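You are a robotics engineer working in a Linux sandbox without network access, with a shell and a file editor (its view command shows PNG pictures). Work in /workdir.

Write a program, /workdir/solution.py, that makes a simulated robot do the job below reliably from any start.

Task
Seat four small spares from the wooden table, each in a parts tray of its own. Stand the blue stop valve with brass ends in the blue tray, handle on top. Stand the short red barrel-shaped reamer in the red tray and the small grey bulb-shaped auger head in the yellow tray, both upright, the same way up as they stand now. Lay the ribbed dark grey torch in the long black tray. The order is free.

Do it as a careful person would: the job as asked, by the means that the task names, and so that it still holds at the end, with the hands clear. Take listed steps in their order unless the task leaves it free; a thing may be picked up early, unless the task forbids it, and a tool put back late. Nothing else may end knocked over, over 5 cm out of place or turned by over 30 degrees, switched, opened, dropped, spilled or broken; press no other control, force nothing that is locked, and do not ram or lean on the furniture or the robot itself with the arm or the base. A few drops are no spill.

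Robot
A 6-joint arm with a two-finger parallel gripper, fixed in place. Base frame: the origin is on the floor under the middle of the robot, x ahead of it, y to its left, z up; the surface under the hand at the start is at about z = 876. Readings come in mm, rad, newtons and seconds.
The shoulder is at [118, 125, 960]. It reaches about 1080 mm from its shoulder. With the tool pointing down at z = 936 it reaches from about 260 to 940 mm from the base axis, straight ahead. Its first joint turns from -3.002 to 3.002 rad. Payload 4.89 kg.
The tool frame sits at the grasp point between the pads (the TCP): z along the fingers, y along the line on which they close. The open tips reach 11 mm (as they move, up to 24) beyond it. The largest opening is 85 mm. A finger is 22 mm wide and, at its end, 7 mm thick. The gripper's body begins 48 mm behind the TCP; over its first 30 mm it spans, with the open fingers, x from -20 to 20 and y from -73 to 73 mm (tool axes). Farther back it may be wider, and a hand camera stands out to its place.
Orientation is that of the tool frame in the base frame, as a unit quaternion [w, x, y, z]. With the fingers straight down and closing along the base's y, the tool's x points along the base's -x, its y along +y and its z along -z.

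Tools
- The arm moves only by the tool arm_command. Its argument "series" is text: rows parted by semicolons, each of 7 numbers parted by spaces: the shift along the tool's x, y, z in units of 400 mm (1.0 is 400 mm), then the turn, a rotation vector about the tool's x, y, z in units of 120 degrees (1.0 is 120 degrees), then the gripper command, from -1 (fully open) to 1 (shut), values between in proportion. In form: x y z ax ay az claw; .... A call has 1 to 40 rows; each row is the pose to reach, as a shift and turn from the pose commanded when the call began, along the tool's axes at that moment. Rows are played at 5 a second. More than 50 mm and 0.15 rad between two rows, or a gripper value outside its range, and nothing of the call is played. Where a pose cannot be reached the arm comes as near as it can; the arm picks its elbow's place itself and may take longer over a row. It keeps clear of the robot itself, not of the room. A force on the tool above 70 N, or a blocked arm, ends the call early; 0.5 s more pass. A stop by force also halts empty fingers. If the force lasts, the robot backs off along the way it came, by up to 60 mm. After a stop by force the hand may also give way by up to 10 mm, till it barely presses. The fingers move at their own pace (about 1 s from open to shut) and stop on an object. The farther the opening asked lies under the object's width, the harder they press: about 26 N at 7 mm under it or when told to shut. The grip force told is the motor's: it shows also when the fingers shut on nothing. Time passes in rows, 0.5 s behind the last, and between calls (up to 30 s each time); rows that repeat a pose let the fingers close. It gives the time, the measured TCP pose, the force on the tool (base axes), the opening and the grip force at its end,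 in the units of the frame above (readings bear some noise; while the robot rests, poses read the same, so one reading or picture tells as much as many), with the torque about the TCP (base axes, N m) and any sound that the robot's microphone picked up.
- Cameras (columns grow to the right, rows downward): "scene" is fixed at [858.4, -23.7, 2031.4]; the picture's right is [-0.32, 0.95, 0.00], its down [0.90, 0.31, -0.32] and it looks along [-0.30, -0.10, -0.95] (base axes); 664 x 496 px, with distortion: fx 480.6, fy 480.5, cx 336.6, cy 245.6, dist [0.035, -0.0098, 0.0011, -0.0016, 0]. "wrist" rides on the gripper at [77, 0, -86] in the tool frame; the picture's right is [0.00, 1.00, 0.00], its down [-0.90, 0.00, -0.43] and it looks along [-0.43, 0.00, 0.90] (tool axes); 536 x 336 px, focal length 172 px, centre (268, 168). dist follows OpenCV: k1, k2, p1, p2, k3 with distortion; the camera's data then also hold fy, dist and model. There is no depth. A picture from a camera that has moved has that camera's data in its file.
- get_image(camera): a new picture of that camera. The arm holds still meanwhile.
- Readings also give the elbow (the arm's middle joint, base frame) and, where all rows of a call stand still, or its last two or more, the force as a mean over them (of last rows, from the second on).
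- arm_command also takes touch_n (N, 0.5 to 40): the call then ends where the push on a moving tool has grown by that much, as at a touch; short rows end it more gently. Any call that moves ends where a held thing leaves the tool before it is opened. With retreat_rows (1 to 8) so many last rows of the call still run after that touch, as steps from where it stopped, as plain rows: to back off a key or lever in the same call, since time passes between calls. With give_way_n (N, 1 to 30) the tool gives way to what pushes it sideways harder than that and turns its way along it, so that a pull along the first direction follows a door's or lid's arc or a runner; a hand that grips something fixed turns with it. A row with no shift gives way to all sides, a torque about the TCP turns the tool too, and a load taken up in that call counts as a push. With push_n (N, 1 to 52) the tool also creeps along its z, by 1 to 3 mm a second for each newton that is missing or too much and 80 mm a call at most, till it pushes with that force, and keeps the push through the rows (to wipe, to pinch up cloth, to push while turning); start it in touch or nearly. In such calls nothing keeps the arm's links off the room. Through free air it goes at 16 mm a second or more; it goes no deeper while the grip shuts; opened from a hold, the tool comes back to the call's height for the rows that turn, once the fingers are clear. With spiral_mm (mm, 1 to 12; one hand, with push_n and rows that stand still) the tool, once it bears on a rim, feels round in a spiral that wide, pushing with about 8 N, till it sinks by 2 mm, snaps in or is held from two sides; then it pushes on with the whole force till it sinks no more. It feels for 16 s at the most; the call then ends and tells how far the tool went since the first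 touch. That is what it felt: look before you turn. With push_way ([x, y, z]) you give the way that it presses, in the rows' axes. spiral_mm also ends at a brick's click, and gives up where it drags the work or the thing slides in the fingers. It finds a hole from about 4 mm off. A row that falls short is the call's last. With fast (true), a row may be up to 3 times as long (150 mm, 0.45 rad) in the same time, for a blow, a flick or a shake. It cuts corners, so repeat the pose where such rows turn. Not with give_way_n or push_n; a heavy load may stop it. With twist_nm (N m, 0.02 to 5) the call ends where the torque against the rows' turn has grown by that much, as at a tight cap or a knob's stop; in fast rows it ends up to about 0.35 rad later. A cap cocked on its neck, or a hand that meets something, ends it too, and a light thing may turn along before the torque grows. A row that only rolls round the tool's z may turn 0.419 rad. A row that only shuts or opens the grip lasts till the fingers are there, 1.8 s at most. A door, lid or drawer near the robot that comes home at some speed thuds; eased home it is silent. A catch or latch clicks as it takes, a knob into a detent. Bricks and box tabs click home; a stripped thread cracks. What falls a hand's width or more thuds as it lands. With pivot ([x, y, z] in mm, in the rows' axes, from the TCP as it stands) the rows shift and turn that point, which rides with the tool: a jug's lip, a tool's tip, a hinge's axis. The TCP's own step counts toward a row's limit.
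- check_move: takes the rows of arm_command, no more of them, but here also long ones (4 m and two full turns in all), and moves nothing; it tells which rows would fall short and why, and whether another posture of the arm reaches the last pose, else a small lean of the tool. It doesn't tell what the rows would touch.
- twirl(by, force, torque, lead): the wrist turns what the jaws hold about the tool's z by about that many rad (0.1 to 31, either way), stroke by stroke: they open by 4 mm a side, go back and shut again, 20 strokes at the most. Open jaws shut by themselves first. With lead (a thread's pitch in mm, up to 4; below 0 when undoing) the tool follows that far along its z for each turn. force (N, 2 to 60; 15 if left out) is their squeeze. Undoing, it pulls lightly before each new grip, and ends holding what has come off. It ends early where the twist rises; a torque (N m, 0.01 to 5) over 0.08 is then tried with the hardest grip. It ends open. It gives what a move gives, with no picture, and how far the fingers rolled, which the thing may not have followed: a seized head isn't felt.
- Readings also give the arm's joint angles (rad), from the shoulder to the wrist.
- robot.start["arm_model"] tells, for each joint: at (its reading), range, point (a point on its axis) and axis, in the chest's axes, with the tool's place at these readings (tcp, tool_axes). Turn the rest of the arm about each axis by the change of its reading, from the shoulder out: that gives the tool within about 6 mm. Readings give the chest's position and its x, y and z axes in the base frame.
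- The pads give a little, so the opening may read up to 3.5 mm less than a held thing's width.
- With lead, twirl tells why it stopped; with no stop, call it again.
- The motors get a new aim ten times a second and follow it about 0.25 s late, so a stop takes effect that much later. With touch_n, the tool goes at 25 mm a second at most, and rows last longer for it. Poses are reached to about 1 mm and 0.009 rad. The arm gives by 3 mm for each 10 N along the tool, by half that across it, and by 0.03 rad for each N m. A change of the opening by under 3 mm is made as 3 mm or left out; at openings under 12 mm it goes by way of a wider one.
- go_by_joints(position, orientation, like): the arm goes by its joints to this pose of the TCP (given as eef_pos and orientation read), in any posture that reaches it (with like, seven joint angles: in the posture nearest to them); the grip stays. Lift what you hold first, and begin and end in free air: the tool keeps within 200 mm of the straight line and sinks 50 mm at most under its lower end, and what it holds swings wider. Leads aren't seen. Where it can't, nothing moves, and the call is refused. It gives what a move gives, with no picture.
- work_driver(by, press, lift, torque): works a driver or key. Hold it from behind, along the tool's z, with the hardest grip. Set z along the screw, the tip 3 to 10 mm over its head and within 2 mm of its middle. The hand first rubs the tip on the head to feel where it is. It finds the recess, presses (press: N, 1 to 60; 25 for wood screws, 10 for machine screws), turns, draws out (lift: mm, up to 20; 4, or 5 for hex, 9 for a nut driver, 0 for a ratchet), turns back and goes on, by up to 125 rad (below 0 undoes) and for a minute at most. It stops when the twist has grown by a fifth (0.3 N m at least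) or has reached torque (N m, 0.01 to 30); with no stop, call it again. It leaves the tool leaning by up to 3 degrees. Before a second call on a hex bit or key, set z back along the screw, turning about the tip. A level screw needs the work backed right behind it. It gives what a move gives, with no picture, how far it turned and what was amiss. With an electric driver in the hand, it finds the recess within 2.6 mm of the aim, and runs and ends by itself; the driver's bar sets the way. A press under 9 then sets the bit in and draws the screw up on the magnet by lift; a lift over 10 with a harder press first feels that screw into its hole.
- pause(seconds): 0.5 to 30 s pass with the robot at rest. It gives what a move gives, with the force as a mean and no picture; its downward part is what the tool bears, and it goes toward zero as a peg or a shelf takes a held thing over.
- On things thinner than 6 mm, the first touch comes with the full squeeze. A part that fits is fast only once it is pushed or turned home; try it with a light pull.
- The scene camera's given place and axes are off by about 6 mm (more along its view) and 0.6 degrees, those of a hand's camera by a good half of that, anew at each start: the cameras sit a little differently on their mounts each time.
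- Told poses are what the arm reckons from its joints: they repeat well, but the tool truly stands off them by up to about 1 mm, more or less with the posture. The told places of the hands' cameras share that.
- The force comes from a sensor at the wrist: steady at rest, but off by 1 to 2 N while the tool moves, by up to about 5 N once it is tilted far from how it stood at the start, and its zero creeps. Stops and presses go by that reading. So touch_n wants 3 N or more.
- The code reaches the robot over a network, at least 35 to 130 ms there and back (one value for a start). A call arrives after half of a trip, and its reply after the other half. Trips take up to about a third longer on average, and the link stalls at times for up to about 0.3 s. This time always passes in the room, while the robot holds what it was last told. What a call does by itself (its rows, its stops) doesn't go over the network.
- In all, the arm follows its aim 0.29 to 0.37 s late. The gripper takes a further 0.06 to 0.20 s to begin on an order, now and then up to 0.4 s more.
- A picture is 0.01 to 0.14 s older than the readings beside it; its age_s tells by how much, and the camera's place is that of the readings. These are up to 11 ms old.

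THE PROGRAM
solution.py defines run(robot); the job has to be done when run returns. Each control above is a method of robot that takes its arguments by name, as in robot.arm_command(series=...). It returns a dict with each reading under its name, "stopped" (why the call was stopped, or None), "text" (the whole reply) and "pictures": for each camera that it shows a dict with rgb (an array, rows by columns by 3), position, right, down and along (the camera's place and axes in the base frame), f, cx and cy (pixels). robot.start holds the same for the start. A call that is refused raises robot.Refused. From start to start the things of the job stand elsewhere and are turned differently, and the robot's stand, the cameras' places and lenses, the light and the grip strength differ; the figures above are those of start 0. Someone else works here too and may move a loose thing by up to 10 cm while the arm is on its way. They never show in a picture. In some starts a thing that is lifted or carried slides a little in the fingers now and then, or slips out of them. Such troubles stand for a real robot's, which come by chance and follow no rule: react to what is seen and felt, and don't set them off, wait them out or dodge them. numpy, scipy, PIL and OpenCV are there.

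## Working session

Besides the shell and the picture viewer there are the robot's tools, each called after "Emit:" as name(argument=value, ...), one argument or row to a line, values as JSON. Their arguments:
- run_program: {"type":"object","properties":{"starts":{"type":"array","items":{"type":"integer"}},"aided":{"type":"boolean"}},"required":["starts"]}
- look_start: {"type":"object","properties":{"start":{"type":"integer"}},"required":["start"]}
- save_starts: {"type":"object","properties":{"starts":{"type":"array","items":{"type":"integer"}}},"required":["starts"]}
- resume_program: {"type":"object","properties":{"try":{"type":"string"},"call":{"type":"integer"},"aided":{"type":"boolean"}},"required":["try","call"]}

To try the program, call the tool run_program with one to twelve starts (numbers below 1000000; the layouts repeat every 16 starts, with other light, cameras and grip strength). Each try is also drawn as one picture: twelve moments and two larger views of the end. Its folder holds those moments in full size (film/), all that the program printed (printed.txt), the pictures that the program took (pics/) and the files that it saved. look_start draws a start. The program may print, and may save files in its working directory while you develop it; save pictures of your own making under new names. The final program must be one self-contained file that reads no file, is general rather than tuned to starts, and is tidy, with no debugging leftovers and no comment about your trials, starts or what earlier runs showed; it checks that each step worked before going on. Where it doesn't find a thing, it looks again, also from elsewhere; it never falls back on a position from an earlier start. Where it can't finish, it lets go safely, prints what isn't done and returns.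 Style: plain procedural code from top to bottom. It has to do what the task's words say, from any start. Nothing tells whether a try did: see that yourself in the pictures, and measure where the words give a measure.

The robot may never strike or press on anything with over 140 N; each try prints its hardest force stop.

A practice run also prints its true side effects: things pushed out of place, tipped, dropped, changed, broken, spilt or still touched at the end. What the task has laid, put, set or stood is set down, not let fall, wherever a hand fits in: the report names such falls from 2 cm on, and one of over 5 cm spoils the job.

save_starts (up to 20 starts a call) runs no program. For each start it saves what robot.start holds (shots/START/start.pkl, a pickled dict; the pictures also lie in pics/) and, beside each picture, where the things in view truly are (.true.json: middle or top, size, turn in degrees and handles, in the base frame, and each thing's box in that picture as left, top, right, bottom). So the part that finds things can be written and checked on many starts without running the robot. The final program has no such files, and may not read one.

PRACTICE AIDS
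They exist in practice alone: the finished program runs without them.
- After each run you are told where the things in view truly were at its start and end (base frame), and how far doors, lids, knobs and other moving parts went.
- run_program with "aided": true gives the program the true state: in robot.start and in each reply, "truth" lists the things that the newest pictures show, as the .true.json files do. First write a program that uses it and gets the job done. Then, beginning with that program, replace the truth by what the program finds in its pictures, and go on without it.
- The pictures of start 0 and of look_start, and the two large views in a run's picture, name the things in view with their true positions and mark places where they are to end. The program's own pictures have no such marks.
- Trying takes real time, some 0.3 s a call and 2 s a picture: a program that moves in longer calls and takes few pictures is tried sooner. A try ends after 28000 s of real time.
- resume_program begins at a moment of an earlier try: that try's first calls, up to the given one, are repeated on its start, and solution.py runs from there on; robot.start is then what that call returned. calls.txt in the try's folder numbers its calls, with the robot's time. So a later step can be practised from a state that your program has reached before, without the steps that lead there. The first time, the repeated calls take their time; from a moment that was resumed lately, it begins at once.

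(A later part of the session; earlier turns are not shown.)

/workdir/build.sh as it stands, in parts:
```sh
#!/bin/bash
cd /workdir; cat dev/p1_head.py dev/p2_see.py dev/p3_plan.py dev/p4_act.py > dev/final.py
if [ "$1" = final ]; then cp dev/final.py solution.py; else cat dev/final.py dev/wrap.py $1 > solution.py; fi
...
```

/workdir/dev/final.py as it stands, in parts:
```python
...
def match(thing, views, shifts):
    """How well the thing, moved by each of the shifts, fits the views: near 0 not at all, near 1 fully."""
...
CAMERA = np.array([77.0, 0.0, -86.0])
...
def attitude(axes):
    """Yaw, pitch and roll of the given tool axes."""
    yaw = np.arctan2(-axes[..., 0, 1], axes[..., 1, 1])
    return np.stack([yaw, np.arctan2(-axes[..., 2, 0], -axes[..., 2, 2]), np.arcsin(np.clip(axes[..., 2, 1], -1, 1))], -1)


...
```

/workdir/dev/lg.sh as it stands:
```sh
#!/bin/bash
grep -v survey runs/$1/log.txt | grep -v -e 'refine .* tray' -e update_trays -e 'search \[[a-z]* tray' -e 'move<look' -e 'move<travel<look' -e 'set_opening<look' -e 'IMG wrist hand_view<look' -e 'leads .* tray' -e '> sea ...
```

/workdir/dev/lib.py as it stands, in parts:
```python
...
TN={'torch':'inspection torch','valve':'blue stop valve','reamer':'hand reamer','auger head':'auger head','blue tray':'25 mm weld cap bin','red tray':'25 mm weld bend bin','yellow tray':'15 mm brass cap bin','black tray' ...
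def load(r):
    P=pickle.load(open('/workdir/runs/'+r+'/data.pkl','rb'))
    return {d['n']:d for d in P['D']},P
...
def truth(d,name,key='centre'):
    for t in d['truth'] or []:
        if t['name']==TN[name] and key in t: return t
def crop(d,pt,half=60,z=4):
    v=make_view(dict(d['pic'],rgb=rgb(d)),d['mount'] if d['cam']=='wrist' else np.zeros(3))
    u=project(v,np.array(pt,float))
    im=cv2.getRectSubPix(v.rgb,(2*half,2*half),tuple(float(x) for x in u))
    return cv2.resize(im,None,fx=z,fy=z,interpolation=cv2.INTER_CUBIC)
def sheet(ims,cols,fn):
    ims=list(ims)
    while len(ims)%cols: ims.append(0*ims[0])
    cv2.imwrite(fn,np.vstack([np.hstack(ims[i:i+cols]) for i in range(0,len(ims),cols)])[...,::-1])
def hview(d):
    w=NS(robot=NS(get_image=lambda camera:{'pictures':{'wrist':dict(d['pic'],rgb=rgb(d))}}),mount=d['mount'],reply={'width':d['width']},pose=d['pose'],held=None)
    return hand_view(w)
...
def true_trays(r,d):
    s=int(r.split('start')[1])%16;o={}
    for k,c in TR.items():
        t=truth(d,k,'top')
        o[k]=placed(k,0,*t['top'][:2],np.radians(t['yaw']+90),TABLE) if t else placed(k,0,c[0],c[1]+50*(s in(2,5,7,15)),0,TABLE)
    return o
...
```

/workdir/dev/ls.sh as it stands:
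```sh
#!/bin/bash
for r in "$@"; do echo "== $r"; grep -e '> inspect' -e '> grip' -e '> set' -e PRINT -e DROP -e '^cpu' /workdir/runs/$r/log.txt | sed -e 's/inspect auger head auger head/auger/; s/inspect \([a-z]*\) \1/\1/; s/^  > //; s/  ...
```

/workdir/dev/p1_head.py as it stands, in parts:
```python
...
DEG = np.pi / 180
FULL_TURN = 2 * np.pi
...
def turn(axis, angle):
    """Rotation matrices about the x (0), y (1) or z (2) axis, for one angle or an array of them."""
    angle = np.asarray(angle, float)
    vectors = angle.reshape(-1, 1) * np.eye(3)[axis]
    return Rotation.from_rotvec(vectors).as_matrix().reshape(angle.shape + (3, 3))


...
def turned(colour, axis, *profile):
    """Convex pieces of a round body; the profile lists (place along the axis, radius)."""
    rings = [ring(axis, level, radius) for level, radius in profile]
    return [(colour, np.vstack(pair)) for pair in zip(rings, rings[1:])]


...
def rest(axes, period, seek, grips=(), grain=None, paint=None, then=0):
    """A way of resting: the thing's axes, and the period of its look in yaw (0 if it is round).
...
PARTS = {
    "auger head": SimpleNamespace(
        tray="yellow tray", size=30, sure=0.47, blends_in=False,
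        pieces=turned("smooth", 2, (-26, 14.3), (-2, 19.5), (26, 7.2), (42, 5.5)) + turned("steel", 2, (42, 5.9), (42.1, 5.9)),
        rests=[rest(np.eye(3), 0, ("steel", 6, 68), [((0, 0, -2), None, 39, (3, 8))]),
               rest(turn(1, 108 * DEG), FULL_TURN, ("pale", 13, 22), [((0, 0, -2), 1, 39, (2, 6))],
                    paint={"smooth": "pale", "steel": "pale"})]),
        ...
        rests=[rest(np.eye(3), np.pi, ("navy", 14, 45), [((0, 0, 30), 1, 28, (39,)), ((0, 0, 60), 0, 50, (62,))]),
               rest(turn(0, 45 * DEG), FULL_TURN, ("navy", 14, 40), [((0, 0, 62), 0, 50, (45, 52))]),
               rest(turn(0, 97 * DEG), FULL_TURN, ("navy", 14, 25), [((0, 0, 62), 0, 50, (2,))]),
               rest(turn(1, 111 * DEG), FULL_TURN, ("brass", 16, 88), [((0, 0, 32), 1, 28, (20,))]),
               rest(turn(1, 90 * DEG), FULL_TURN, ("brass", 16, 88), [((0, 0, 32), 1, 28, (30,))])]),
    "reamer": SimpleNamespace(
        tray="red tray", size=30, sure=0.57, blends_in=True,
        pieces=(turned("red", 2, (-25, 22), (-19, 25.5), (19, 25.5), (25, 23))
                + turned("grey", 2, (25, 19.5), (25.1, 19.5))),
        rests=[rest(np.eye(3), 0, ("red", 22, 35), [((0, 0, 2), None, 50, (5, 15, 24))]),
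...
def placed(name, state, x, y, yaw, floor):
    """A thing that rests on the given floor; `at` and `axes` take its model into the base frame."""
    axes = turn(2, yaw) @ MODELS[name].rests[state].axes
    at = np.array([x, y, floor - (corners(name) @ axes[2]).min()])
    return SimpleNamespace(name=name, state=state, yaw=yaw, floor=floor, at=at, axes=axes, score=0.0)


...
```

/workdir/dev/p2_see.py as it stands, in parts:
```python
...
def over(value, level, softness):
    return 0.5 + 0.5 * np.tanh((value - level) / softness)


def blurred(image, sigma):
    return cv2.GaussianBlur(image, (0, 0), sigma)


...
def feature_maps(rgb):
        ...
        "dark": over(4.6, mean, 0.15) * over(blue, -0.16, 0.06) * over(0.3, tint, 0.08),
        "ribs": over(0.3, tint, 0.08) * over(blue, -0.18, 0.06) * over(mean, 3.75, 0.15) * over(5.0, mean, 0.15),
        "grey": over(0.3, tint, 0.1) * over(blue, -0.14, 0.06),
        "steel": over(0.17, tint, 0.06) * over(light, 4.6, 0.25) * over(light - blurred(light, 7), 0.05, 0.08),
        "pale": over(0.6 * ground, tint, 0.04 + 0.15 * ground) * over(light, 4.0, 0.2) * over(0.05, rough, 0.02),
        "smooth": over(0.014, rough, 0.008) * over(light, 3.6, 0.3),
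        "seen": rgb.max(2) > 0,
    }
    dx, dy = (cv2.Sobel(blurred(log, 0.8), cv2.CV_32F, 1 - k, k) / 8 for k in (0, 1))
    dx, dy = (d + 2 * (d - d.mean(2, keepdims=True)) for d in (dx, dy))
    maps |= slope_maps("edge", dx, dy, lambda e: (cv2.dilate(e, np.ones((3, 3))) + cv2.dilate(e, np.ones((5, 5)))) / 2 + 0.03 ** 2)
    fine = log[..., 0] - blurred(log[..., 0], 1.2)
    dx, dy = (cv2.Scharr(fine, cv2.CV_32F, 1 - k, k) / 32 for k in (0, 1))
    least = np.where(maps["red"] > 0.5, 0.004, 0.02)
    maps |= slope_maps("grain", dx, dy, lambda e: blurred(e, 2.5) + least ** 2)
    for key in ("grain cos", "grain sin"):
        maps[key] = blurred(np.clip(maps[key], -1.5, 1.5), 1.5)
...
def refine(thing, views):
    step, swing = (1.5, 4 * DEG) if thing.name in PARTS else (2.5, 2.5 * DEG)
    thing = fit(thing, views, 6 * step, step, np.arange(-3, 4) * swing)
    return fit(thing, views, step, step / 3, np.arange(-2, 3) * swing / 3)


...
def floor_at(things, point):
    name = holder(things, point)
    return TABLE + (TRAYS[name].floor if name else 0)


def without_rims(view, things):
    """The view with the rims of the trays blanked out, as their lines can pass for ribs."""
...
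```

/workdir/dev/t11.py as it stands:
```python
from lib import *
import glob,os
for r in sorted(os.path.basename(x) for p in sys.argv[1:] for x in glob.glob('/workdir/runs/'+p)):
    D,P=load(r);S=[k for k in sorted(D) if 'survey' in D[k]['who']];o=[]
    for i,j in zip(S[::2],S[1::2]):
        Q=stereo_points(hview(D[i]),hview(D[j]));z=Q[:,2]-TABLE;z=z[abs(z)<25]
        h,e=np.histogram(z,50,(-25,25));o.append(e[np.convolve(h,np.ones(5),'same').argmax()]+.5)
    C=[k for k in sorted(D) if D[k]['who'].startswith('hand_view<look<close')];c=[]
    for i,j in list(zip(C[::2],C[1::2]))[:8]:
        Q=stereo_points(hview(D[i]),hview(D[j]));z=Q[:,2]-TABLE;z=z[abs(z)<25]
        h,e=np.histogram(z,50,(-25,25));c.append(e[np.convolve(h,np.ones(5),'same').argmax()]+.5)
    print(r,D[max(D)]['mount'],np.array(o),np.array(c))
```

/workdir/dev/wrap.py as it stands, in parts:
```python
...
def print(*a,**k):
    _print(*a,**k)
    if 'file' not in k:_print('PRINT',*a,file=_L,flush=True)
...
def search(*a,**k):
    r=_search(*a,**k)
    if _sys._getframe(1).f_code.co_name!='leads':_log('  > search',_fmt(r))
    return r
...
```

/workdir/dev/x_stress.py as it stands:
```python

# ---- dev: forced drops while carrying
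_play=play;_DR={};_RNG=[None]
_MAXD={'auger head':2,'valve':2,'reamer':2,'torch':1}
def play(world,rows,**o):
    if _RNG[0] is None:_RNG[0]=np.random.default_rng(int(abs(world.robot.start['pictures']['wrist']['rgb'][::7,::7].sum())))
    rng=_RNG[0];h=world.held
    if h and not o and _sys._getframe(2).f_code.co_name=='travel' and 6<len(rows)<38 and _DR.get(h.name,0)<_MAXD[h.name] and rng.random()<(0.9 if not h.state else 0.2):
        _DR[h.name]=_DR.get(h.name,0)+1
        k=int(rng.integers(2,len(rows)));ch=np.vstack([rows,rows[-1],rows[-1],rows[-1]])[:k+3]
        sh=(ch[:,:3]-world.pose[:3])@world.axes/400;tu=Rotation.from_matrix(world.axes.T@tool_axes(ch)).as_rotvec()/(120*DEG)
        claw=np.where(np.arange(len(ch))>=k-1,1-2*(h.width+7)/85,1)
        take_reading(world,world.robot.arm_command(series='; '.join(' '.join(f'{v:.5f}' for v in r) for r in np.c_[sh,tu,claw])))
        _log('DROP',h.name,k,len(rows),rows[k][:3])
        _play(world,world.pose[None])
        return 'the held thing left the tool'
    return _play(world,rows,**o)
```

```bash
cd /workdir && dev/ls.sh 014_start3; dev/ls.sh 014_start5 | grep -v None | head -75
```

```text
== 014_start3
auger s0 0.63 at [698 -152 902 ] yaw 0 err [-0 0] z910 t0
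grip [698 -153 903] [137 10 0 ] space 24 open 59 r True
DROP auger 13 23 [694 -281 1040 ]
PRINT auger: it slipped out of the fingers
auger s1 0.58 at [755 -188 894] yaw 70 err [-1 -8] z892 t108
auger s1 0.63 at [755 -188 894] yaw 70 err [-2 -8] z892 t108
grip [756 -176 913] [69 -60 -24 ] space 3 open 59 r True
set [637 -20 906] [70 48 -0 ] space 15 state 0 False
auger s0 0.69 at [649 4 902] yaw 0 err [0 -1] z910 t0
grip [649 4 901] [80 0 0 ] space 18 open 59 r True
DROP auger 19 26 [653 -334 1110 ]
PRINT auger: it slipped out of the fingers
auger s0 0.55 at [648 -319 906 ] yaw 0 err [-0 -1] z914 t0
grip [649 -320 908] [-66 -20 0 ] space 12 open 59 r True
set [669 -362 908] [-78 -20 0 ] space 18 state 0 True
auger s0 0.57 at [666 -361 906 ] yaw 0 err [-2 -2] z914 t0
valve s0 0.62 at [879 21 898 ] yaw 68 err [-2 -1] z908 t0
grip [879 21 939 ] [-112 0 0] space 24 open 48 r True
DROP valve 20 24 [433 -126 1070 ]
PRINT valve: it slipped out of the fingers
valve s2 0.55 at [404 -81 901] yaw 247 err [6 -2] z901 t98
valve s2 0.55 at [403 -83 901] yaw 250 err [5 -4] z901 t98
PRINT valve: there is no room for the fingers
reamer s0 0.84 at [919 145 901 ] yaw 0 err [-2 -1 ] z901 t0
grip [919 145 902] [-121 0 0] space 19 open 70 r True
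set [409 112 907] [-139 -0 0 ] space 18 state 0 True
reamer s0 0.64 at [408 113 905 ] yaw 0 err [-2 -0] z905 t0
torch s0 0.73 at [710 -587 895] yaw 230 err [-2 0] z895 t4
grip [707 -590 901] [-129 0 0 ] space 24 open 52 r True
DROP torch 18 20 [425 -456 1022]
PRINT torch: it slipped out of the fingers
torch s0 0.55 at [443 -418 931] yaw 229 err [-3 -0] z931 t18
torch s0 0.48 at [443 -418 931] yaw 228 err [-3 -0] z931 t18
grip [441 -421 937] [-132 0 0] space 24 open 52 r True
set [429 -453 937] [-126 -0 -0 ] space 24 state 0 True
torch s0 0.47 at [431 -447 931] yaw 233 err [-2 -0] z931 t18
auger s0 0.58 at [666 -359 906 ] yaw 0 err [-2 -0] z914 t0
valve s2 0.55 at [403 -83 901] yaw 247 err [5 -4 ] z901 t98
PRINT valve: there is no room for the fingers
reamer s0 0.66 at [409 111 905 ] yaw 0 err [-1 -2] z905 t0
torch s0 0.50 at [432 -450 931] yaw 233 err [-1 -3] z931 t18
PRINT Not done: valve
cpu 199.09741073
== 014_start5
auger s0 0.64 at [671 16 902 ] yaw 0 err [0 -0] z910 t0
grip [671 16 901] [-168 0 0 ] space 24 open 59 r True
DROP auger 12 20 [658 -220 1040 ]
PRINT auger: it slipped out of the fingers
auger s1 0.69 at [639 -112 894] yaw 106 err [2 -7] z892 t108
auger s1 0.67 at [640 -113 894] yaw 113 err [3 -8] z892 t108
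grip [641 -103 916] [-67 45 -24] space 15 open 59 r True
set [659 -81 903] [53 -63 -0 ] space 15 state 0 False
auger s0 0.63 at [645 -105 902 ] yaw 0 err [-2 -1] z910 t0
grip [645 -105 901] [50 0 0 ] space 24 open 59 r True
DROP auger 13 15 [677 -306 1033]
PRINT auger: it slipped out of the fingers
auger s1 0.48 at [616 -255 898] yaw 140 err [3 -5] z896 t108
grip [622 -263 912] [-39 -30 12 ] space -2 open 59 r False
set [638 -82 909] [-128 -30 0 ] space 12 state 1 False
auger s1 0.69 at [642 -74 894] yaw 50 err [-4 -5] z892 t108
grip [646 -69 903] [-129 45 4 ] space 8 open 59 r True
PRINT auger: it is no longer where it was seen
auger s1 0.70 at [642 -74 894] yaw 50 err [-4 -5] z892 t108
grip [645 -70 902 ] [-129 45 0 ] space 16 open 59 r True
set [651 -69 904] [38 -63 0 ] space 16 state 0 False
auger s0 0.66 at [643 -76 902 ] yaw 0 err [-1 -0] z910 t0
grip [643 -76 901] [33 0 0 ] space 24 open 59 r True
set [677 -309 905] [45 -0 0 ] space 18 state 0 True
auger s0 0.57 at [677 -309 906 ] yaw 0 err [-1 -1] z914 t0
valve s0 0.65 at [907 -21 898 ] yaw 110 err [-0 -2 ] z908 t0
grip [907 -21 939 ] [110 0 0 ] space 24 open 48 r True
DROP valve 6 24 [740 -16 1048]
PRINT valve: it slipped out of the fingers
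valve s2 0.81 at [702 -50 897] yaw 330 err [4 5] z897 t98
valve s2 0.82 at [702 -49 897] yaw 331 err [4 6] z897 t98
grip [672 -103 899] [61 0 0 ] space 18 open 70 r False
set [645 -43 899] [-66 -0 0 ] space 12 state 2 False
valve s2 0.68 at [670 -102 897] yaw 203 err [3 -8] z897 t98
grip [642 -38 901] [-66 35 0 ] space 20 open 70 r True
set [399 -58 970] [-47 -62 0 ] space 8 state 0 False
valve s0 0.60 at [389 -47 902 ] yaw 44 err [-0 1] z912 t0
reamer s0 0.80 at [885 159 901 ] yaw 0 err [0 0] z901 t0
grip [885 159 902] [-109 0 0 ] space 24 open 70 r True
DROP reamer 4 24 [781 141 995]
PRINT reamer: it slipped out of the fingers
reamer s1 0.48 at [780 250 901] yaw 86 err [-102 -13] z901 t180
reamer s2 0.41 at [884 262 901] yaw 0 err [1 -1] z901 t180
reamer s2 0.55 at [883 265 901] yaw 0 err [0 1 ] z901 t180
reamer s1 0.47 at [355 80 905] yaw -4 err [-527 -183] z901 t180
reamer s2 0.49 at [884 265 901] yaw 0 err [1 1] z901 t180
reamer s2 0.55 at [883 265 901] yaw 0 err [0 1] z901 t180
reamer s1 0.25 at [801 127 901] yaw 97 err [-81 -136] z901 t180
reamer s1 0.26 at [784 124 901] yaw 99 err [-98 -139] z901 t180
reamer s1 0.51 at [764 274 901] yaw 265 err [-118 10] z901 t180
reamer s1 0.50 at [883 262 901] yaw 4 err [0 -1] z901 t180
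reamer s2 0.42 at [882 262 901] yaw 0 err [-0 -1] z901 t180
  x2
reamer s1 0.51 at [352 213 905] yaw 86 err [-530 -50] z901 t180
reamer s1 0.47 at [357 238 905] yaw 12 err [-525 -25] z901 t180
reamer s1 0.28 at [499 90 905] yaw 15 err [-383 -173] z901 t180
reamer s1 0.30 at [926 -303 901] yaw 74 err [43 -567] z901 t180
  x8
grip [883 263 902] [-93 -55 0 ] space 16 open 70 r True
set [620 -24 902] [-126 35 0 ] space 18 state 1 False
reamer s1 1.02 at [618 -22 901] yaw 235 err [-0 1] z903 t90
grip [618 -28 912] [54 25 18 ] space 18 open 71 r True
set [624 -14 906] [68 -65 0 ] space 15 state 0 False
reamer s0 0.90 at [619 -25 901 ] yaw 0 err [-1 -0] z901 t0
grip [619 -25 902] [47 0 0 ] space 18 open 70 r True
DROP reamer 7 18 [565 30 1040 ]
PRINT reamer: it slipped out of the fingers
reamer s0 0.92 at [618 10 901 ] yaw 0 err [-1 -1 ] z901 t0
reamer s0 0.90 at [618 9 901 ] yaw 0 err [-1 -1] z901 t0
grip [618 9 902] [60 0 0 ] space 24 open 70 r True
set [426 170 906] [47 -0 0 ] space 18 state 0 True
reamer s0 0.62 at [426 171 905 ] yaw 0 err [-1 -0] z905 t0
torch s0 0.74 at [711 -539 895] yaw 230 err [-1 -1] z895 t4
grip [709 -542 901] [50 0 0 ] space 24 open 52 r True
```

```bash
cd /workdir && dev/ls.sh 014_start6 | grep -v None | head -90; tail -3 runs/014_start6/log.txt | cut -c1-150; ls runs/014_start6 | head
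```

```text
== 014_start6
auger s0 0.60 at [578 -135 902 ] yaw 0 err [-3 -0] z910 t0
grip [578 -135 903] [36 -10 0 ] space 18 open 59 r True
DROP auger 9 17 [621 -275 1040 ]
PRINT auger: it slipped out of the fingers
auger s1 0.51 at [679 -245 894] yaw 5 err [-10 4] z892 t108
auger s1 0.55 at [681 -244 894] yaw 4 err [-9 5] z892 t108
grip [679 -246 908] [4 0 8] space -2 open 59 r False
PRINT auger: it is no longer where it was seen
auger s1 0.69 at [749 -183 894] yaw 260 err [2 11] z892 t108
auger s1 0.59 at [749 -182 894] yaw 259 err [2 12] z892 t108
grip [743 -179 914] [-101 0 24] space 10 open 59 r False
set [643 -126 915] [49 -0 -0] space 24 state 1 False
auger s1 0.66 at [645 -113 894] yaw 37 err [-8 0] z892 t108
grip [648 -110 902 ] [-143 45 0 ] space 12 open 59 r True
PRINT auger: it is no longer where it was seen
auger s1 0.70 at [647 -121 894] yaw 36 err [-5 -7] z892 t108
grip [651 -118 902 ] [-144 45 0 ] space 9 open 59 r True
set [650 -118 904] [49 -63 0] space 16 state 0 False
auger s0 0.74 at [642 -121 902 ] yaw 0 err [-2 4] z910 t0
grip [642 -121 901] [49 0 0 ] space 24 open 59 r True
DROP auger 5 15 [645 -155 1040 ]
PRINT auger: it slipped out of the fingers
auger s1 0.39 at [583 -70 894] yaw 139 err [5 -1] z892 t108
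auger s1 0.54 at [1003 -96 894] yaw 85 err [425 -27] z892 t108
grip [999 -87 916] [-95 45 24 ] space 4 open 59 r True
PRINT auger: it is no longer where it was seen
auger s1 0.54 at [1015 -31 894] yaw 90 err [437 37] z892 t108
auger s1 0.46 at [1007 -97 894] yaw 86 err [429 -28] z892 t108
auger s1 0.27 at [793 -190 894] yaw 79 err [215 -121] z892 t108
auger s0 0.21 at [949 -231 902 ] yaw 0 err [371 -162] z892 t108
auger s1 0.29 at [788 -187 894] yaw 80 err [210 -118] z892 t108
auger s1 0.29 at [787 -111 894] yaw 252 err [209 -42] z892 t108
auger s1 0.30 at [788 -187 894] yaw 79 err [210 -118] z892 t108
auger s1 0.66 at [580 -75 894] yaw 136 err [2 -6] z892 t108
grip [582 -77 902] [136 10 0 ] space 18 open 59 r False
set [642 -72 902] [-51 10 0 ] space 24 state 1 False
auger s1 0.69 at [648 -71 894] yaw 311 err [-0 8] z892 t107
grip [651 -74 902 ] [131 45 0] space 16 open 59 r True
set [648 -66 904] [68 -63 -0 ] space 16 state 0 False
auger s0 0.73 at [643 -73 902 ] yaw 0 err [-2 3] z910 t0
grip [643 -73 901] [73 0 0 ] space 24 open 59 r True
set [678 -346 906] [43 -0 0 ] space 18 state 0 True
auger s0 0.57 at [673 -344 906 ] yaw 0 err [-1 4] z914 t0
valve s0 0.56 at [883 -18 898 ] yaw 53 err [-3 1 ] z908 t0
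grip [883 -18 939 ] [53 0 0 ] space 24 open 48 r True
DROP valve 17 23 [466 -112 1070 ]
PRINT valve: it slipped out of the fingers
valve s3 0.45 at [427 -87 929] yaw 202 err [9 9] z926 t111
valve s3 0.51 at [421 -90 929] yaw 199 err [3 6] z926 t111
grip [394 -102 928] [19 0 12] space 18 open 48 r False
PRINT valve: the hand touched something on its way down
valve s3 0.52 at [423 -90 929] yaw 198 err [5 6] z926 t111
grip [396 -102 930] [-162 0 -18 ] space 24 open 48 r False
PRINT valve: it is no longer where it was seen
valve s3 0.51 at [424 -97 929] yaw 198 err [6 -0] z926 t111
grip [397 -110 930] [-162 0 -18 ] space 22 open 48 r False
PRINT valve: the hand touched something on its way down
valve s3 0.52 at [428 -103 929] yaw 202 err [6 -0] z926 t111
grip [401 -117 929] [-158 -5 -12 ] space 24 open 48 r False
PRINT valve: the fingers did not close on it
valve s3 0.52 at [424 -99 929] yaw 213 err [6 0] z926 t111
grip [400 -117 928] [-147 0 -12 ] space 24 open 48 r False
PRINT valve: the hand touched something on its way down
valve s3 0.28 at [357 -71 929] yaw 241 err [6 5 ] z920 t110
valve s1 0.29 at [423 -56 902 ] yaw -3 err [72 20 ] z920 t110
valve s3 0.28 at [643 -280 929] yaw 346 err [292 -204] z920 t110
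  x6
valve s4 0.27 at [738 -419 925 ] yaw 183 err [387 -343] z920 t110
  x2
valve s1 0.28 at [871 -573 898 ] yaw 240 err [520 -497] z920 t110
  x4
PRINT valve: it or its tray was not found
reamer s0 0.86 at [873 85 901 ] yaw 0 err [1 -3] z901 t0
grip [873 85 902] [-144 0 0 ] space 18 open 70 r True
DROP reamer 17 23 [466 98 1040 ]
PRINT reamer: it slipped out of the fingers
reamer s2 0.48 at [414 91 905] yaw 0 err [2 -1] z905 t180
reamer s1 0.21 at [589 240 901] yaw 4 err [177 147] z905 t180
reamer s1 0.47 at [496 161 905] yaw 94 err [84 68] z905 t180
reamer s1 0.43 at [775 183 901] yaw 87 err [363 90] z905 t180
reamer s1 0.21 at [763 192 901] yaw 98 err [351 99] z905 t180
reamer s1 0.61 at [541 569 901] yaw 165 err [129 476] z905 t180
grip [541 570 912] [-105 5 0 ] space 6 open 70 r False
PRINT reamer: it is no longer where it was seen
reamer s1 0.67 at [533 566 901] yaw 159 err [121 473 ] z905 t180
grip [534 566 912] [-110 5 0 ] space 6 open 70 r False
PRINT reamer: it is no longer where it was seen
reamer s1 0.67 at [534 567 901] yaw 154 err [122 474] z905 t180
grip [534 567 911] [-116 0 0] space 6 open 70 r False
PRINT reamer: it is no longer where it was seen
1375 arm back_off<seat t3423.2 [338.7, 60.7, 1048.7] w 70.4 g 0.0 F [0.1, -1.2, -0.5] 
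1376 arm move<travel<look<close_views t3425.3 [395.1, 85.5, 1041.7] w 70.0 g 0.0 F [-1.2, -1.2, -0.5] 
calls.txt
film
film.png
log.txt
pics
printed.txt
solution.py
```

```bash
cd /workdir && for r in runs/00[789]* runs/01*; do echo $r $(stat -c %y $r/solution.py | cut -c6-19) '->' $(stat -c %y $r/film.png | cut -c6-19) $(wc -l < $r/calls.txt) calls $(ls $r/pics 2>/dev/null| grep -c png) pics; done; ls -l --time-style=full-iso runs/011_start1/pics | grep png | awk '{print $7,$9}' | cut -c1-8,19- | sed -n '1p;10p;20p;40p;80p;120p;160p'; ls -l --time-style=full-iso dev/x_stress.py dev/p4_act.py dev/t11.py dev/lg.sh; nproc; uptime
```

```text
runs/007_start1 12-28 11:22:20 -> 01-01 00:00:00 141 calls 65 pics
runs/007_start3 12-28 11:22:25 -> 01-01 00:00:00 117 calls 47 pics
runs/007_start4 12-28 11:22:24 -> 01-01 00:00:00 212 calls 98 pics
runs/007_start5 12-28 11:22:25 -> 01-01 00:00:00 202 calls 95 pics
runs/008_start10 12-28 12:17:29 -> 01-01 00:00:00 122 calls 59 pics
runs/008_start11 12-28 12:16:02 -> 01-01 00:00:00 122 calls 59 pics
runs/008_start6 12-28 12:16:01 -> 01-01 00:00:00 126 calls 59 pics
runs/008_start7 12-28 12:17:25 -> 01-01 00:00:00 151 calls 72 pics
runs/008_start8 12-28 12:16:02 -> 01-01 00:00:00 122 calls 59 pics
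runs/008_start9 12-28 12:15:58 -> 01-01 00:00:00 136 calls 65 pics
runs/009_start0 12-28 13:23:49 -> 01-01 00:00:00 25 calls 15 pics
runs/009_start13 12-28 13:23:52 -> 01-01 00:00:00 25 calls 15 pics
runs/009_start2 12-28 13:23:51 -> 01-01 00:00:00 25 calls 15 pics
runs/010_start2 12-28 13:32:42 -> 01-01 00:00:00 122 calls 47 pics
runs/011_start0 12-28 14:22:58 -> 01-01 00:00:00 135 calls 50 pics
runs/011_start1 12-28 14:22:55 -> 01-01 00:00:00 408 calls 168 pics
runs/011_start13 12-28 14:22:59 -> 01-01 00:00:00 124 calls 47 pics
runs/011_start4 12-28 14:22:58 -> 01-01 00:00:00 285 calls 122 pics
runs/012_start1 12-28 16:02:16 -> 01-01 00:00:00 63 calls 2 pics
runs/013_start1 12-28 16:18:08 -> 01-01 00:00:00 92 calls 1 pics
runs/014_start3 12-28 16:37:31 -> 01-01 00:00:00 195 calls 66 pics
runs/014_start5 12-28 16:37:30 -> 01-01 00:00:00 423 calls 144 pics
runs/014_start6 12-28 16:37:30 -> 01-01 00:00:00 1377 calls 556 pics
00:00:00 000_scene.png
00:00:00 019_wrist.png
00:00:00 052_wrist.png
00:00:00 122_wrist.png
00:00:00 226_wrist.png
00:00:00 352_scene.png
00:00:00 436_wrist.png
-rwxr-xr-x 1 agent agent   476 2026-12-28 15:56:23.597065651 +0000 dev/lg.sh
-rw-r--r-- 1 agent agent 18307 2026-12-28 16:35:12.777816817 +0000 dev/p4_act.py
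-rw-r--r-- 1 agent agent   781 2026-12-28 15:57:21.401067763 +0000 dev/t11.py
-rw-r--r-- 1 agent agent  1102 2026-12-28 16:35:32.937151517 +0000 dev/x_stress.py
2
 00:30:32 up 14:56,  0 users,  load average: 0.00, 0.02, 0.00
```

```bash
cd /workdir && grep -n -A12 "DROP reamer" runs/014_start6/log.txt | grep -e IMG -e search | cut -c1-230 | head -4; grep -A12 "DROP auger head 5 15" runs/014_start6/log.txt | grep -e IMG -e 'search .aug' | cut -c1-230;  grep -A32 "DROP reamer head\|DROP reamer 4" runs/014_start5/log.txt | grep -e IMG -e 'search .rea' | cut -c1-200; grep -e 'IMG.*valve:\[351' runs/014_start6/log.txt | head -2 | cut -c1-100; ls runs/014_start6/pics | sed -n '1,6p'; cat runs/014_start6/pics/$(ls runs/014_start6/pics | grep json | sed -n 30p)| head -c 600
```

```text
649-380 IMG wrist hand_view<look<close_views<inspect valve:[351.0, -76.0, 920.0] y22 t110 reamer:[412.0, 93.0, 905.0] y-38 t180
651-382 IMG wrist hand_view<look<close_views<inspect valve:[351.0, -76.0, 920.0] y22 t110 reamer:[412.0, 93.0, 905.0] y-38 t180
654-  > search [reamer s2 0.48 at [414.4  91.7 905.1] yaw 0 err [ 2.4 -1.3] z905 t180 | reamer s1 0.46 at [625.9 102.6 901.5] yaw 11 err [213.9   9.6] z905 t180 | reamer s1 0.46 at [342.9 167.7 905.5] yaw 255 err [-69.1  74.7] z90
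111 IMG wrist hand_view<look<close_views<inspect valve:[887.0, -19.0, 908.0] y-127 t0 auger head:[578.0, -69.0, 892.0] y-44 t108
113 IMG wrist hand_view<look<close_views<inspect valve:[887.0, -19.0, 908.0] y-127 t0 auger head:[578.0, -69.0, 892.0] y-44 t108
  > search [auger head s1 0.54 at [583.1 -70.8 894.6] yaw 139 err [ 5.1 -1.8] z892 t108 | auger head s0 0.38 at [672.6  -2.8 902. ] yaw 0 err [94.6 66.2] z892 t108 | auger head s0 0.38 at [672.6  -2.8 902. ] yaw 0 err [94.6 66.2] 
201 IMG wrist hand_view<look<close_views<inspect reamer:[883.0, 264.0, 901.0] y-156 t180
203 IMG wrist hand_view<look<close_views<inspect reamer:[883.0, 264.0, 901.0] y-156 t180
  > search [reamer s1 0.48 at [780.2 250.6 901.5] yaw 86 err [-102.8  -13.4] z901 t180 | reamer s1 0.41 at [799.2 129.3 901.5] yaw 91 err [ -83.8 -134.7] z901 t180 | reamer s1 0.41 at [800.2 128.8 901
205 IMG wrist hand_view<look<close_views<inspect reamer:[883.0, 264.0, 901.0] y-156 t180
207 IMG wrist hand_view<look<close_views<inspect reamer:[883.0, 264.0, 901.0] y-156 t180
  > search [reamer s2 0.56 at [884.3 262.2 901.1] yaw 0 err [ 1.3 -1.8] z901 t180 | reamer s1 0.54 at [881.3 259.9 901.5] yaw 151 err [-1.7 -4.1] z901 t180 | reamer s1 0.48 at [881.8 259.9 901.5] yaw 
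208 IMG scene scene_view<places_to_try<locate<seat valve:[390.0, -49.0, 912.0] y-137 t0 reamer:[883.0, 264.0, 901.0] y-156 t180 auger head:[679.0, -308.0, 914.0] y-155 t0 torch:[713.0, -538.0, 895.0] 
210 IMG wrist hand_view<look<close_views<inspect reamer:[883.0, 264.0, 901.0] y-156 t180
212 IMG wrist hand_view<look<close_views<inspect reamer:[883.0, 264.0, 901.0] y-156 t180
  > search [reamer s2 0.70 at [883.1 265.  901.1] yaw 0 err [0.1 1. ] z901 t180 | reamer s1 0.50 at [884.1 266.  901.5] yaw 330 err [1.1 2. ] z901 t180 | reamer s1 0.48 at [882.1 265.  901.5] yaw 49 e
214 IMG wrist hand_view<look<close_views<inspect valve:[390.0, -49.0, 912.0] y-137 t0
216 IMG wrist hand_view<look<close_views<inspect valve:[390.0, -49.0, 912.0] y-137 t0
289 IMG wrist hand_view<look<close_views<inspect valve:[351.0, -76.0, 920.0] y22 t110
291 IMG wrist hand_view<look<close_views<inspect valve:[351.0, -76.0, 920.0] y22 t110
000_scene.json
000_scene.png
000_wrist.json
000_wrist.png
002_wrist.json
002_wrist.png
{"position": [662.8, -137.4, 1135.7], "right": [-0.7566, 0.6539, 0.0], "down": [0.6312, 0.7304, 0.2611], "along": [0.1707, 0.1975, -0.9653], "f": 171.6, "cx": 268.0, "cy": 168.0, "age_s": 0.023}
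```

```bash
cd /workdir && cat > dev/mk.py <<'E'
from lib import *
import re,json
r=sys.argv[1];L=open(f'/workdir/runs/{r}/log.txt').read().split('\n');D=[];mount=np.zeros(3);width=85
for l in L:
    if 'finger_offset' in l: mount=np.array([float(x) for x in re.findall(r'-?\d+\.\d*',l)])
    m=re.search(r' w ([\d.]+) g ',l)
    if m: width=float(m[1])
    m=re.match(r'(\d+) IMG (\w+) (\S+)',l)
    if not m or int(m[1])>int(sys.argv[2]): continue
    b=f'/workdir/runs/{r}/pics/{int(m[1]):03d}_{m[2]}';p=json.load(open(b+'.json'));p['rgb']=cv2.imencode('.png',cv2.imread(b+'.png')[...,::-1].copy())[1]
    al,dn=np.array(p['along']),np.array(p['down']);a=np.radians(25.5)
    ax=np.c_[-np.sin(a)*al-np.cos(a)*dn,p['right'],np.cos(a)*al-np.sin(a)*dn]
    T=[dict(name=TN[n],centre=eval(c),yaw=float(y),tilt=int(t)) for n,c,y,t in re.findall(r'(valve|reamer|auger head|torch):(\[[^]]*\]) y(-?\d+) t(\d+)',l)]
    D.append(dict(n=int(m[1]),who=m[3],cam=m[2],pic=p,truth=T,pose=np.r_[p['position']-ax@CAMERA,attitude(ax)],axes=ax,width=width,mount=mount,held=None,things={}))
pickle.dump(dict(D=D,start=pickle.load(open('/workdir/runs/014_start5/data.pkl','rb'))['start']),open(f'/workdir/runs/{r}/data.pkl','wb'))
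E
python3 dev/mk.py 014_start6 440; cat > dev/v2.py <<'E'
from lib import *
ims=[]
for r,n,name in (('014_start6',380,'reamer'),('014_start6',382,'reamer'),('014_start5',205,'reamer'),('014_start5',210,'reamer'),('014_start6',289,'valve'),('014_start6',291,'valve'),('014_start6',111,'auger head'),('014_start5',201,'reamer')):
    D,_=load(r);d=D[n];t=truth(d,name);ims.append(crop(d,t['centre'],50,3))
sheet(ims,4,'dev/o.png')
E
python3 dev/v2.py
```

```text
Traceback (most recent call last):
  File "/workdir/dev/mk.py", line 10, in <module>
    b=f'/workdir/runs/{r}/pics/{int(m[1]):03d}_{m[2]}';p=json.load(open(b+'.json'));p['rgb']=cv2.imencode('.png',cv2.imread(b+'.png')[...,::-1].copy())[1]
                                                                   ~~~~^^^^^^^^^^^
FileNotFoundError: [Errno 2] No such file or directory: '/workdir/runs/014_start6/pics/006_wrist.json'
Traceback (most recent call last):
  File "/workdir/dev/v2.py", line 4, in <module>
    D,_=load(r);d=D[n];t=truth(d,name);ims.append(crop(d,t['centre'],50,3))
        ~~~~^^^
  File "/workdir/dev/lib.py", line 9, in load
    P=pickle.load(open('/workdir/runs/'+r+'/data.pkl','rb'))
                  ~~~~^^^^^^^^^^^^^^^^^^^^^^^^^^^^^^^^^^^^^
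FileNotFoundError: [Errno 2] No such file or directory: '/workdir/runs/014_start6/data.pkl'
```

View /workdir/dev/o.png

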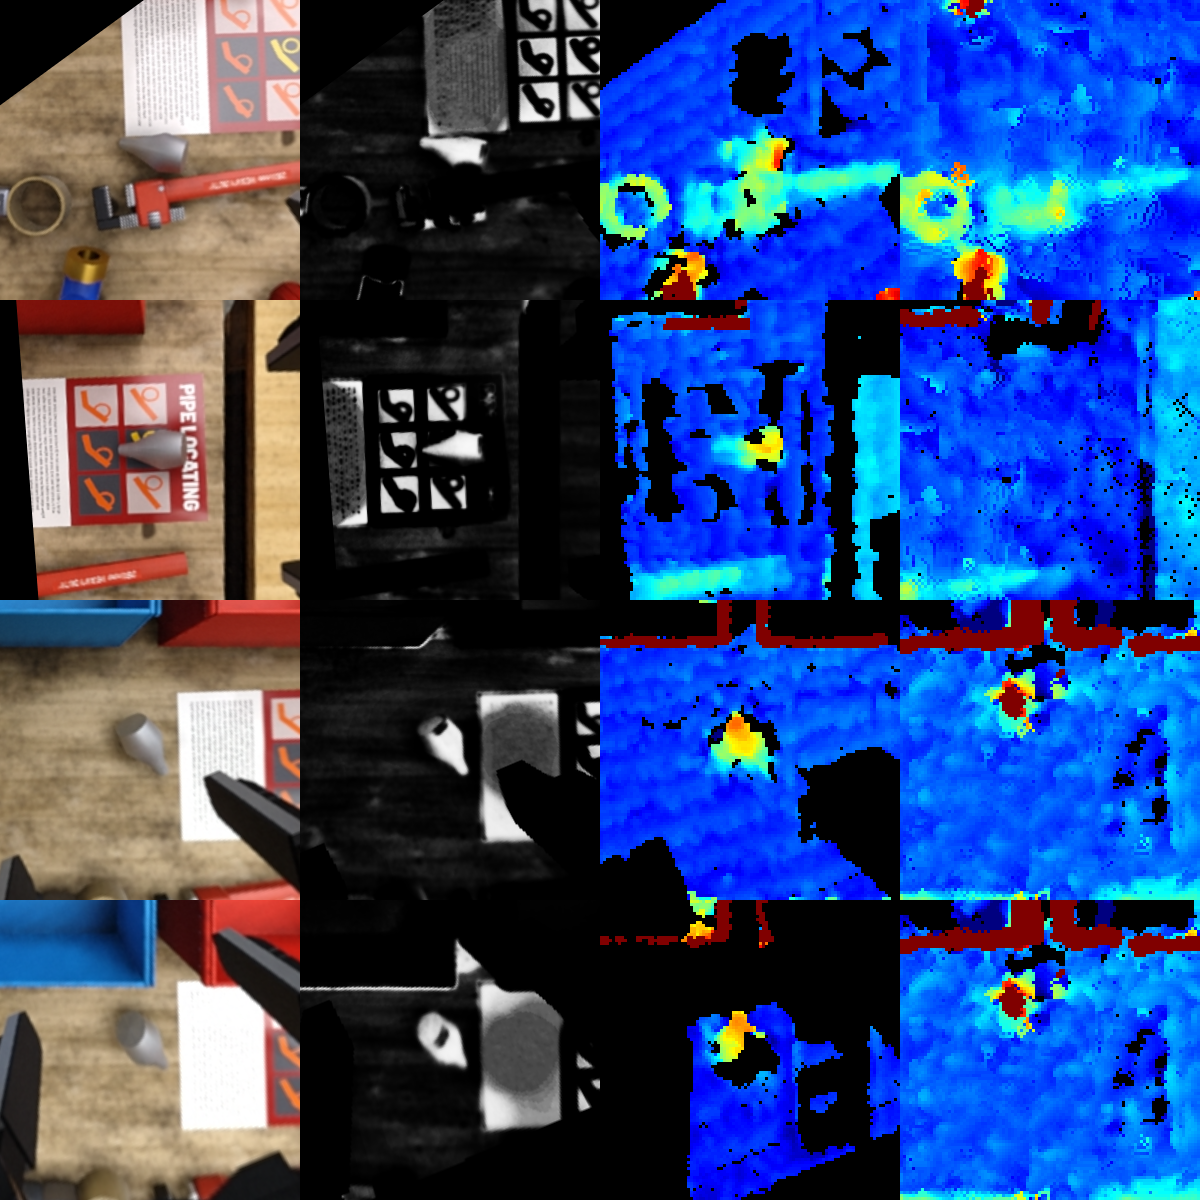

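```bash
cd /workdir && ls runs/014_start6/pics | grep png | head -22 | tr '\n' ' '; grep IMG runs/014_start6/log.txt | head -20 | cut -d' ' -f1,3 | tr '\n' ' '; head -8 runs/014_start6/calls.txt; ls -ld runs/014_start6
```

```text
000_scene.png 000_wrist.png 002_wrist.png 004_wrist.png 007_wrist.png 009_wrist.png 011_wrist.png 014_wrist.png 016_wrist.png 019_wrist.png 021_wrist.png 024_wrist.png 026_wrist.png 029_wrist.png 030_scene.png 033_wrist.png 035_wrist.png 038_wrist.png 051_wrist.png 054_wrist.png 056_wrist.png 059_wrist.png 2 wrist 4 wrist 6 wrist 8 wrist 10 wrist 12 wrist 14 wrist 16 wrist 18 wrist 20 wrist 22 wrist 24 wrist 25 scene 27 wrist 29 wrist 31 wrist 41 wrist 43 wrist 45 wrist 47 wrist 1 2.6 s arm_command
2 2.7 s get_image
3 4.3 s arm_command
4 4.4 s get_image
5 7.8 s arm_command
6 7.8 s get_image
7 9.4 s arm_command
8 9.5 s get_image
drwxr-xr-x 4 agent agent 4096 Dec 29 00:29 runs/014_start6
```

```bash
cd /workdir && python3 - <<'E'
s=open('dev/mk.py').read()
s=s.replace("for l in L:","import glob\nF=iter(sorted((f[:-5] for f in glob.glob(f'/workdir/runs/{r}/pics/*.json')),key=lambda f:int(f.split('/')[-1].split('_')[0]))[2:])\nfor l in L:")
s=s.replace("b=f'/workdir/runs/{r}/pics/{int(m[1]):03d}_{m[2]}';","b=next(F);assert b.endswith(m[2]);")
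open('dev/mk.py','w').write(s)
E
python3 dev/mk.py 014_start6 440 && python3 dev/v2.py
```

```text
(no output)
```

View /workdir/dev/o.png

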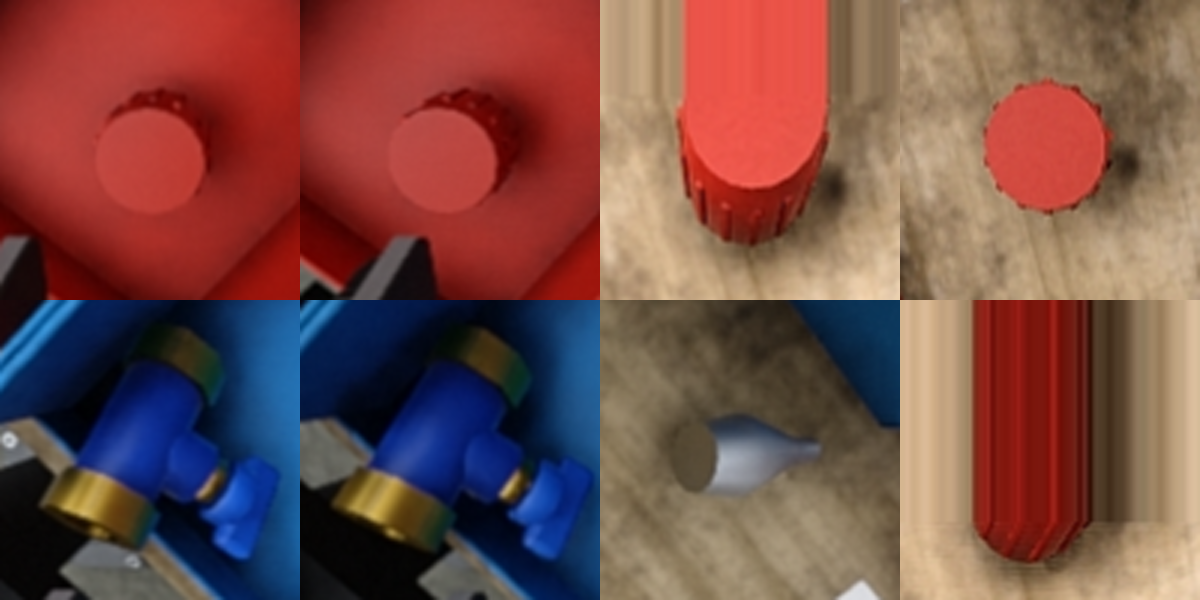

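```bash
cd /workdir && cp -r dev dev_v2 && python3 - <<'E'
def sub(p,a,b):
    s=open(p).read();assert s.count(a)==1,(p,a,s.count(a));open(p,'w').write(s.replace(a,b))
P1='dev/p1_head.py';P2='dev/p2_see.py';P3='dev/p3_plan.py';P4='dev/p4_act.py'
sub(P1,'''               rest(turn(0, 45 * DEG), FULL_TURN, ("navy", 14, 40), [((0, 0, 62), 0, 50, (45, 52))]),
               rest(turn(0, 97 * DEG), FULL_TURN, ("navy", 14, 25), [((0, 0, 62), 0, 50, (2,))]),
               rest(turn(1, 111 * DEG), FULL_TURN, ("brass", 16, 88), [((0, 0, 32), 1, 28, (20,))]),
               rest(turn(1, 90 * DEG), FULL_TURN, ("brass", 16, 88), [((0, 0, 32), 1, 28, (30,))])]),''',
'''               rest(turn(0, 45 * DEG), FULL_TURN, ("navy", 14, 40),
                    [((0, 0, 62), 0, 50, (45, 52)), ((34, 0, 0), 1, 44, (3, 10)), ((-34, 0, 0), 1, 44, (3, 10))]),
               rest(turn(0, 97 * DEG), FULL_TURN, ("navy", 14, 25),
                    [((0, 0, 62), 0, 50, (2,)), ((34, 0, 0), 2, 44, (3, 10)), ((-34, 0, 0), 2, 44, (3, 10))]),
               rest(turn(1, 111 * DEG), FULL_TURN, ("brass", 16, 88), [((-36, 0, 0), 1, 44, (67,))]),
               rest(turn(1, 90 * DEG), FULL_TURN, ("brass", 16, 88), [((-36, 0, 0), 1, 44, (65,))])]),''')
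sub(P1,'''("pale", 13, 22), [((0, 0, -2), 1, 39, (2, 6))],''','''("pale", 13, 22), [((0, 0, -2), 1, 39, (2, 6)), ((0, 0, 8), 2, 69, (2,))],''')
sub(P1,'''        pieces=(turned("red", 2, (-25, 22), (-19, 25.5), (19, 25.5), (25, 23))
                + turned("grey", 2, (25, 19.5), (25.1, 19.5))),''','''        pieces=(turned("plain red", 2, (-25.1, 24), (-25, 24)) + turned("red", 2, (-25, 24), (-19, 25.5), (19, 25.5), (25, 23))
                + turned("grey", 2, (25, 19.5), (25.1, 19.5))),''')
sub(P2,'''    dx, dy = (cv2.Sobel(blurred(log, 0.8)''','''    maps["plain red"] = maps["red"] * over(blurred(log[..., 0], 1.0) - blurred(log[..., 0], 9), -0.03, 0.03)
    dx, dy = (cv2.Sobel(blurred(log, 0.8)''')
E
./build.sh; cat dev/t10.py; python3 - <<'E'
import sys;sys.path.insert(0,'/workdir/dev')
from lib import *
for r,n in (('014_start6',380),('014_start5',210),('014_start5',205)):
    D,_=load(r);d=D[n];vs=[hview(d),hview(D[n+2])];T=true_trays(r,d);t=truth(d,'reamer');c=np.array(t['centre'])
    vs=[without_rims(v,T) for v in vs]
    for R in (22,23,24,25):
        PARTS['reamer'].pieces=turned("plain red", 2, (-25.1, R), (-25, R)) + turned("red", 2, (-25, R), (-19, 25.5), (19, 25.5), (25, 23))+ turned("grey", 2, (25, 19.5), (25.1, 19.5))
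        print(r,n,R,[round(refine(placed('reamer',s,*c[:2],0,floor_at(T,c)),vs).score,2) for s in (0,2)])
E
```

```text
1267 solution.py
from t9 import *
def truepose(c):
    r,n,name=c;D,_=load(r);d=D[n];t=truth(d,name);vs=[hview(d),hview(D[n+2])];T=true_trays(r,d);st=true_state(name,t)
    cen=np.array(t['centre']);off={'valve':10.5,'auger head':8}.get(name,0);best=None
    per=PARTS[name].rests[st].period
    yaws=[0] if not per else np.radians(t['yaw']+np.array([0,180])) if name=='torch' or (name=='valve' and st<3) else np.arange(0,per,10*DEG)
    for y in yaws:
        p=placed(name,st,0,0,y,floor_at(T,cen));p=placed(name,st,*(cen-off*p.axes[:,2])[:2],y,p.floor)
        p=fit(p,vs,3,1,[0])
        if best is None or p.score>best.score:best=p
    return c,st,holder(T,cen) or 'table',fit(best,vs,1,.5,np.arange(-4,5,2)*DEG)
def terms(p,vs):
    o={}
    for v in vs:
        last=None;k=0
        for key,pts,w in probes(p,v):
            key0=key;val=(sample(v.maps[key],project(v,pts)[None])@w)[0]/len(vs)
            key=key.split()[-1]
            if key not in('cos','sin','seen') and len(w)==37 and w.std()<1e-9: last=key;tag='core';k=0
            elif key=='seen': k=1;continue
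            elif key in('cos','sin'): tag='edge' if k else 'grain'
            else: tag='in' if w[0]>0 else 'out'
            a=o.setdefault((last,tag),[0,0]);a[0]+=val
            if key not in('cos','sin'):a[1]+=w.sum()/len(vs)
            elif key=='cos': cw=w
            else: a[1]+=np.hypot(cw,w).sum()/len(vs)
    return {k:v[0]/v[1] for k,v in o.items()}
def job(x):
    c,st,h,p=x;D,_=load(c[0]);vs=[hview(D[c[1]]),hview(D[c[1]+2])];p=fit(p,vs,1.5,.5,[0]);return (c[2],st,h),terms(p,vs),p.score
if __name__=='__main__':
    f='/workdir/dev/true.pkl'
    if not os.path.exists(f):
        runs=sorted(os.path.basename(x) for p in('006*','007*','008*') for x in glob.glob('/workdir/runs/'+p))
        pickle.dump(Pool(2).map(truepose,pairs(runs),1),open(f,'wb'))
    X=[x for x in pickle.load(open(f,'rb')) if sys.argv[1] in('all',x[0][2][:5])];K={}
    for k,t,s in Pool(2).map(job,X,1):K.setdefault(k,[]).append((t,s))
    for k,v in sorted(K.items()):
        s=[b for a,b in v];print(*k,len(v),'%.2f-%.2f'%(min(s),np.median(s)),*['%s.%s %.2f'%(*q,np.mean([a[q] for a,b in v if q in a])) for q in v[0][0]])
014_start6 380 22 [np.float64(0.25), np.float64(0.48)]
014_start6 380 23 [np.float64(0.25), np.float64(0.55)]
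014_start6 380 24 [np.float64(0.25), np.float64(0.59)]
014_start6 380 25 [np.float64(0.25), np.float64(0.52)]
014_start5 210 22 [np.float64(0.33), np.float64(0.49)]
014_start5 210 23 [np.float64(0.33), np.float64(0.56)]
014_start5 210 24 [np.float64(0.33), np.float64(0.67)]
014_start5 210 25 [np.float64(0.33), np.float64(0.75)]
014_start5 205 22 [np.float64(0.33), np.float64(0.59)]
014_start5 205 23 [np.float64(0.33), np.float64(0.63)]
014_start5 205 24 [np.float64(0.34), np.float64(0.62)]
014_start5 205 25 [np.float64(0.33), np.float64(0.57)]
```

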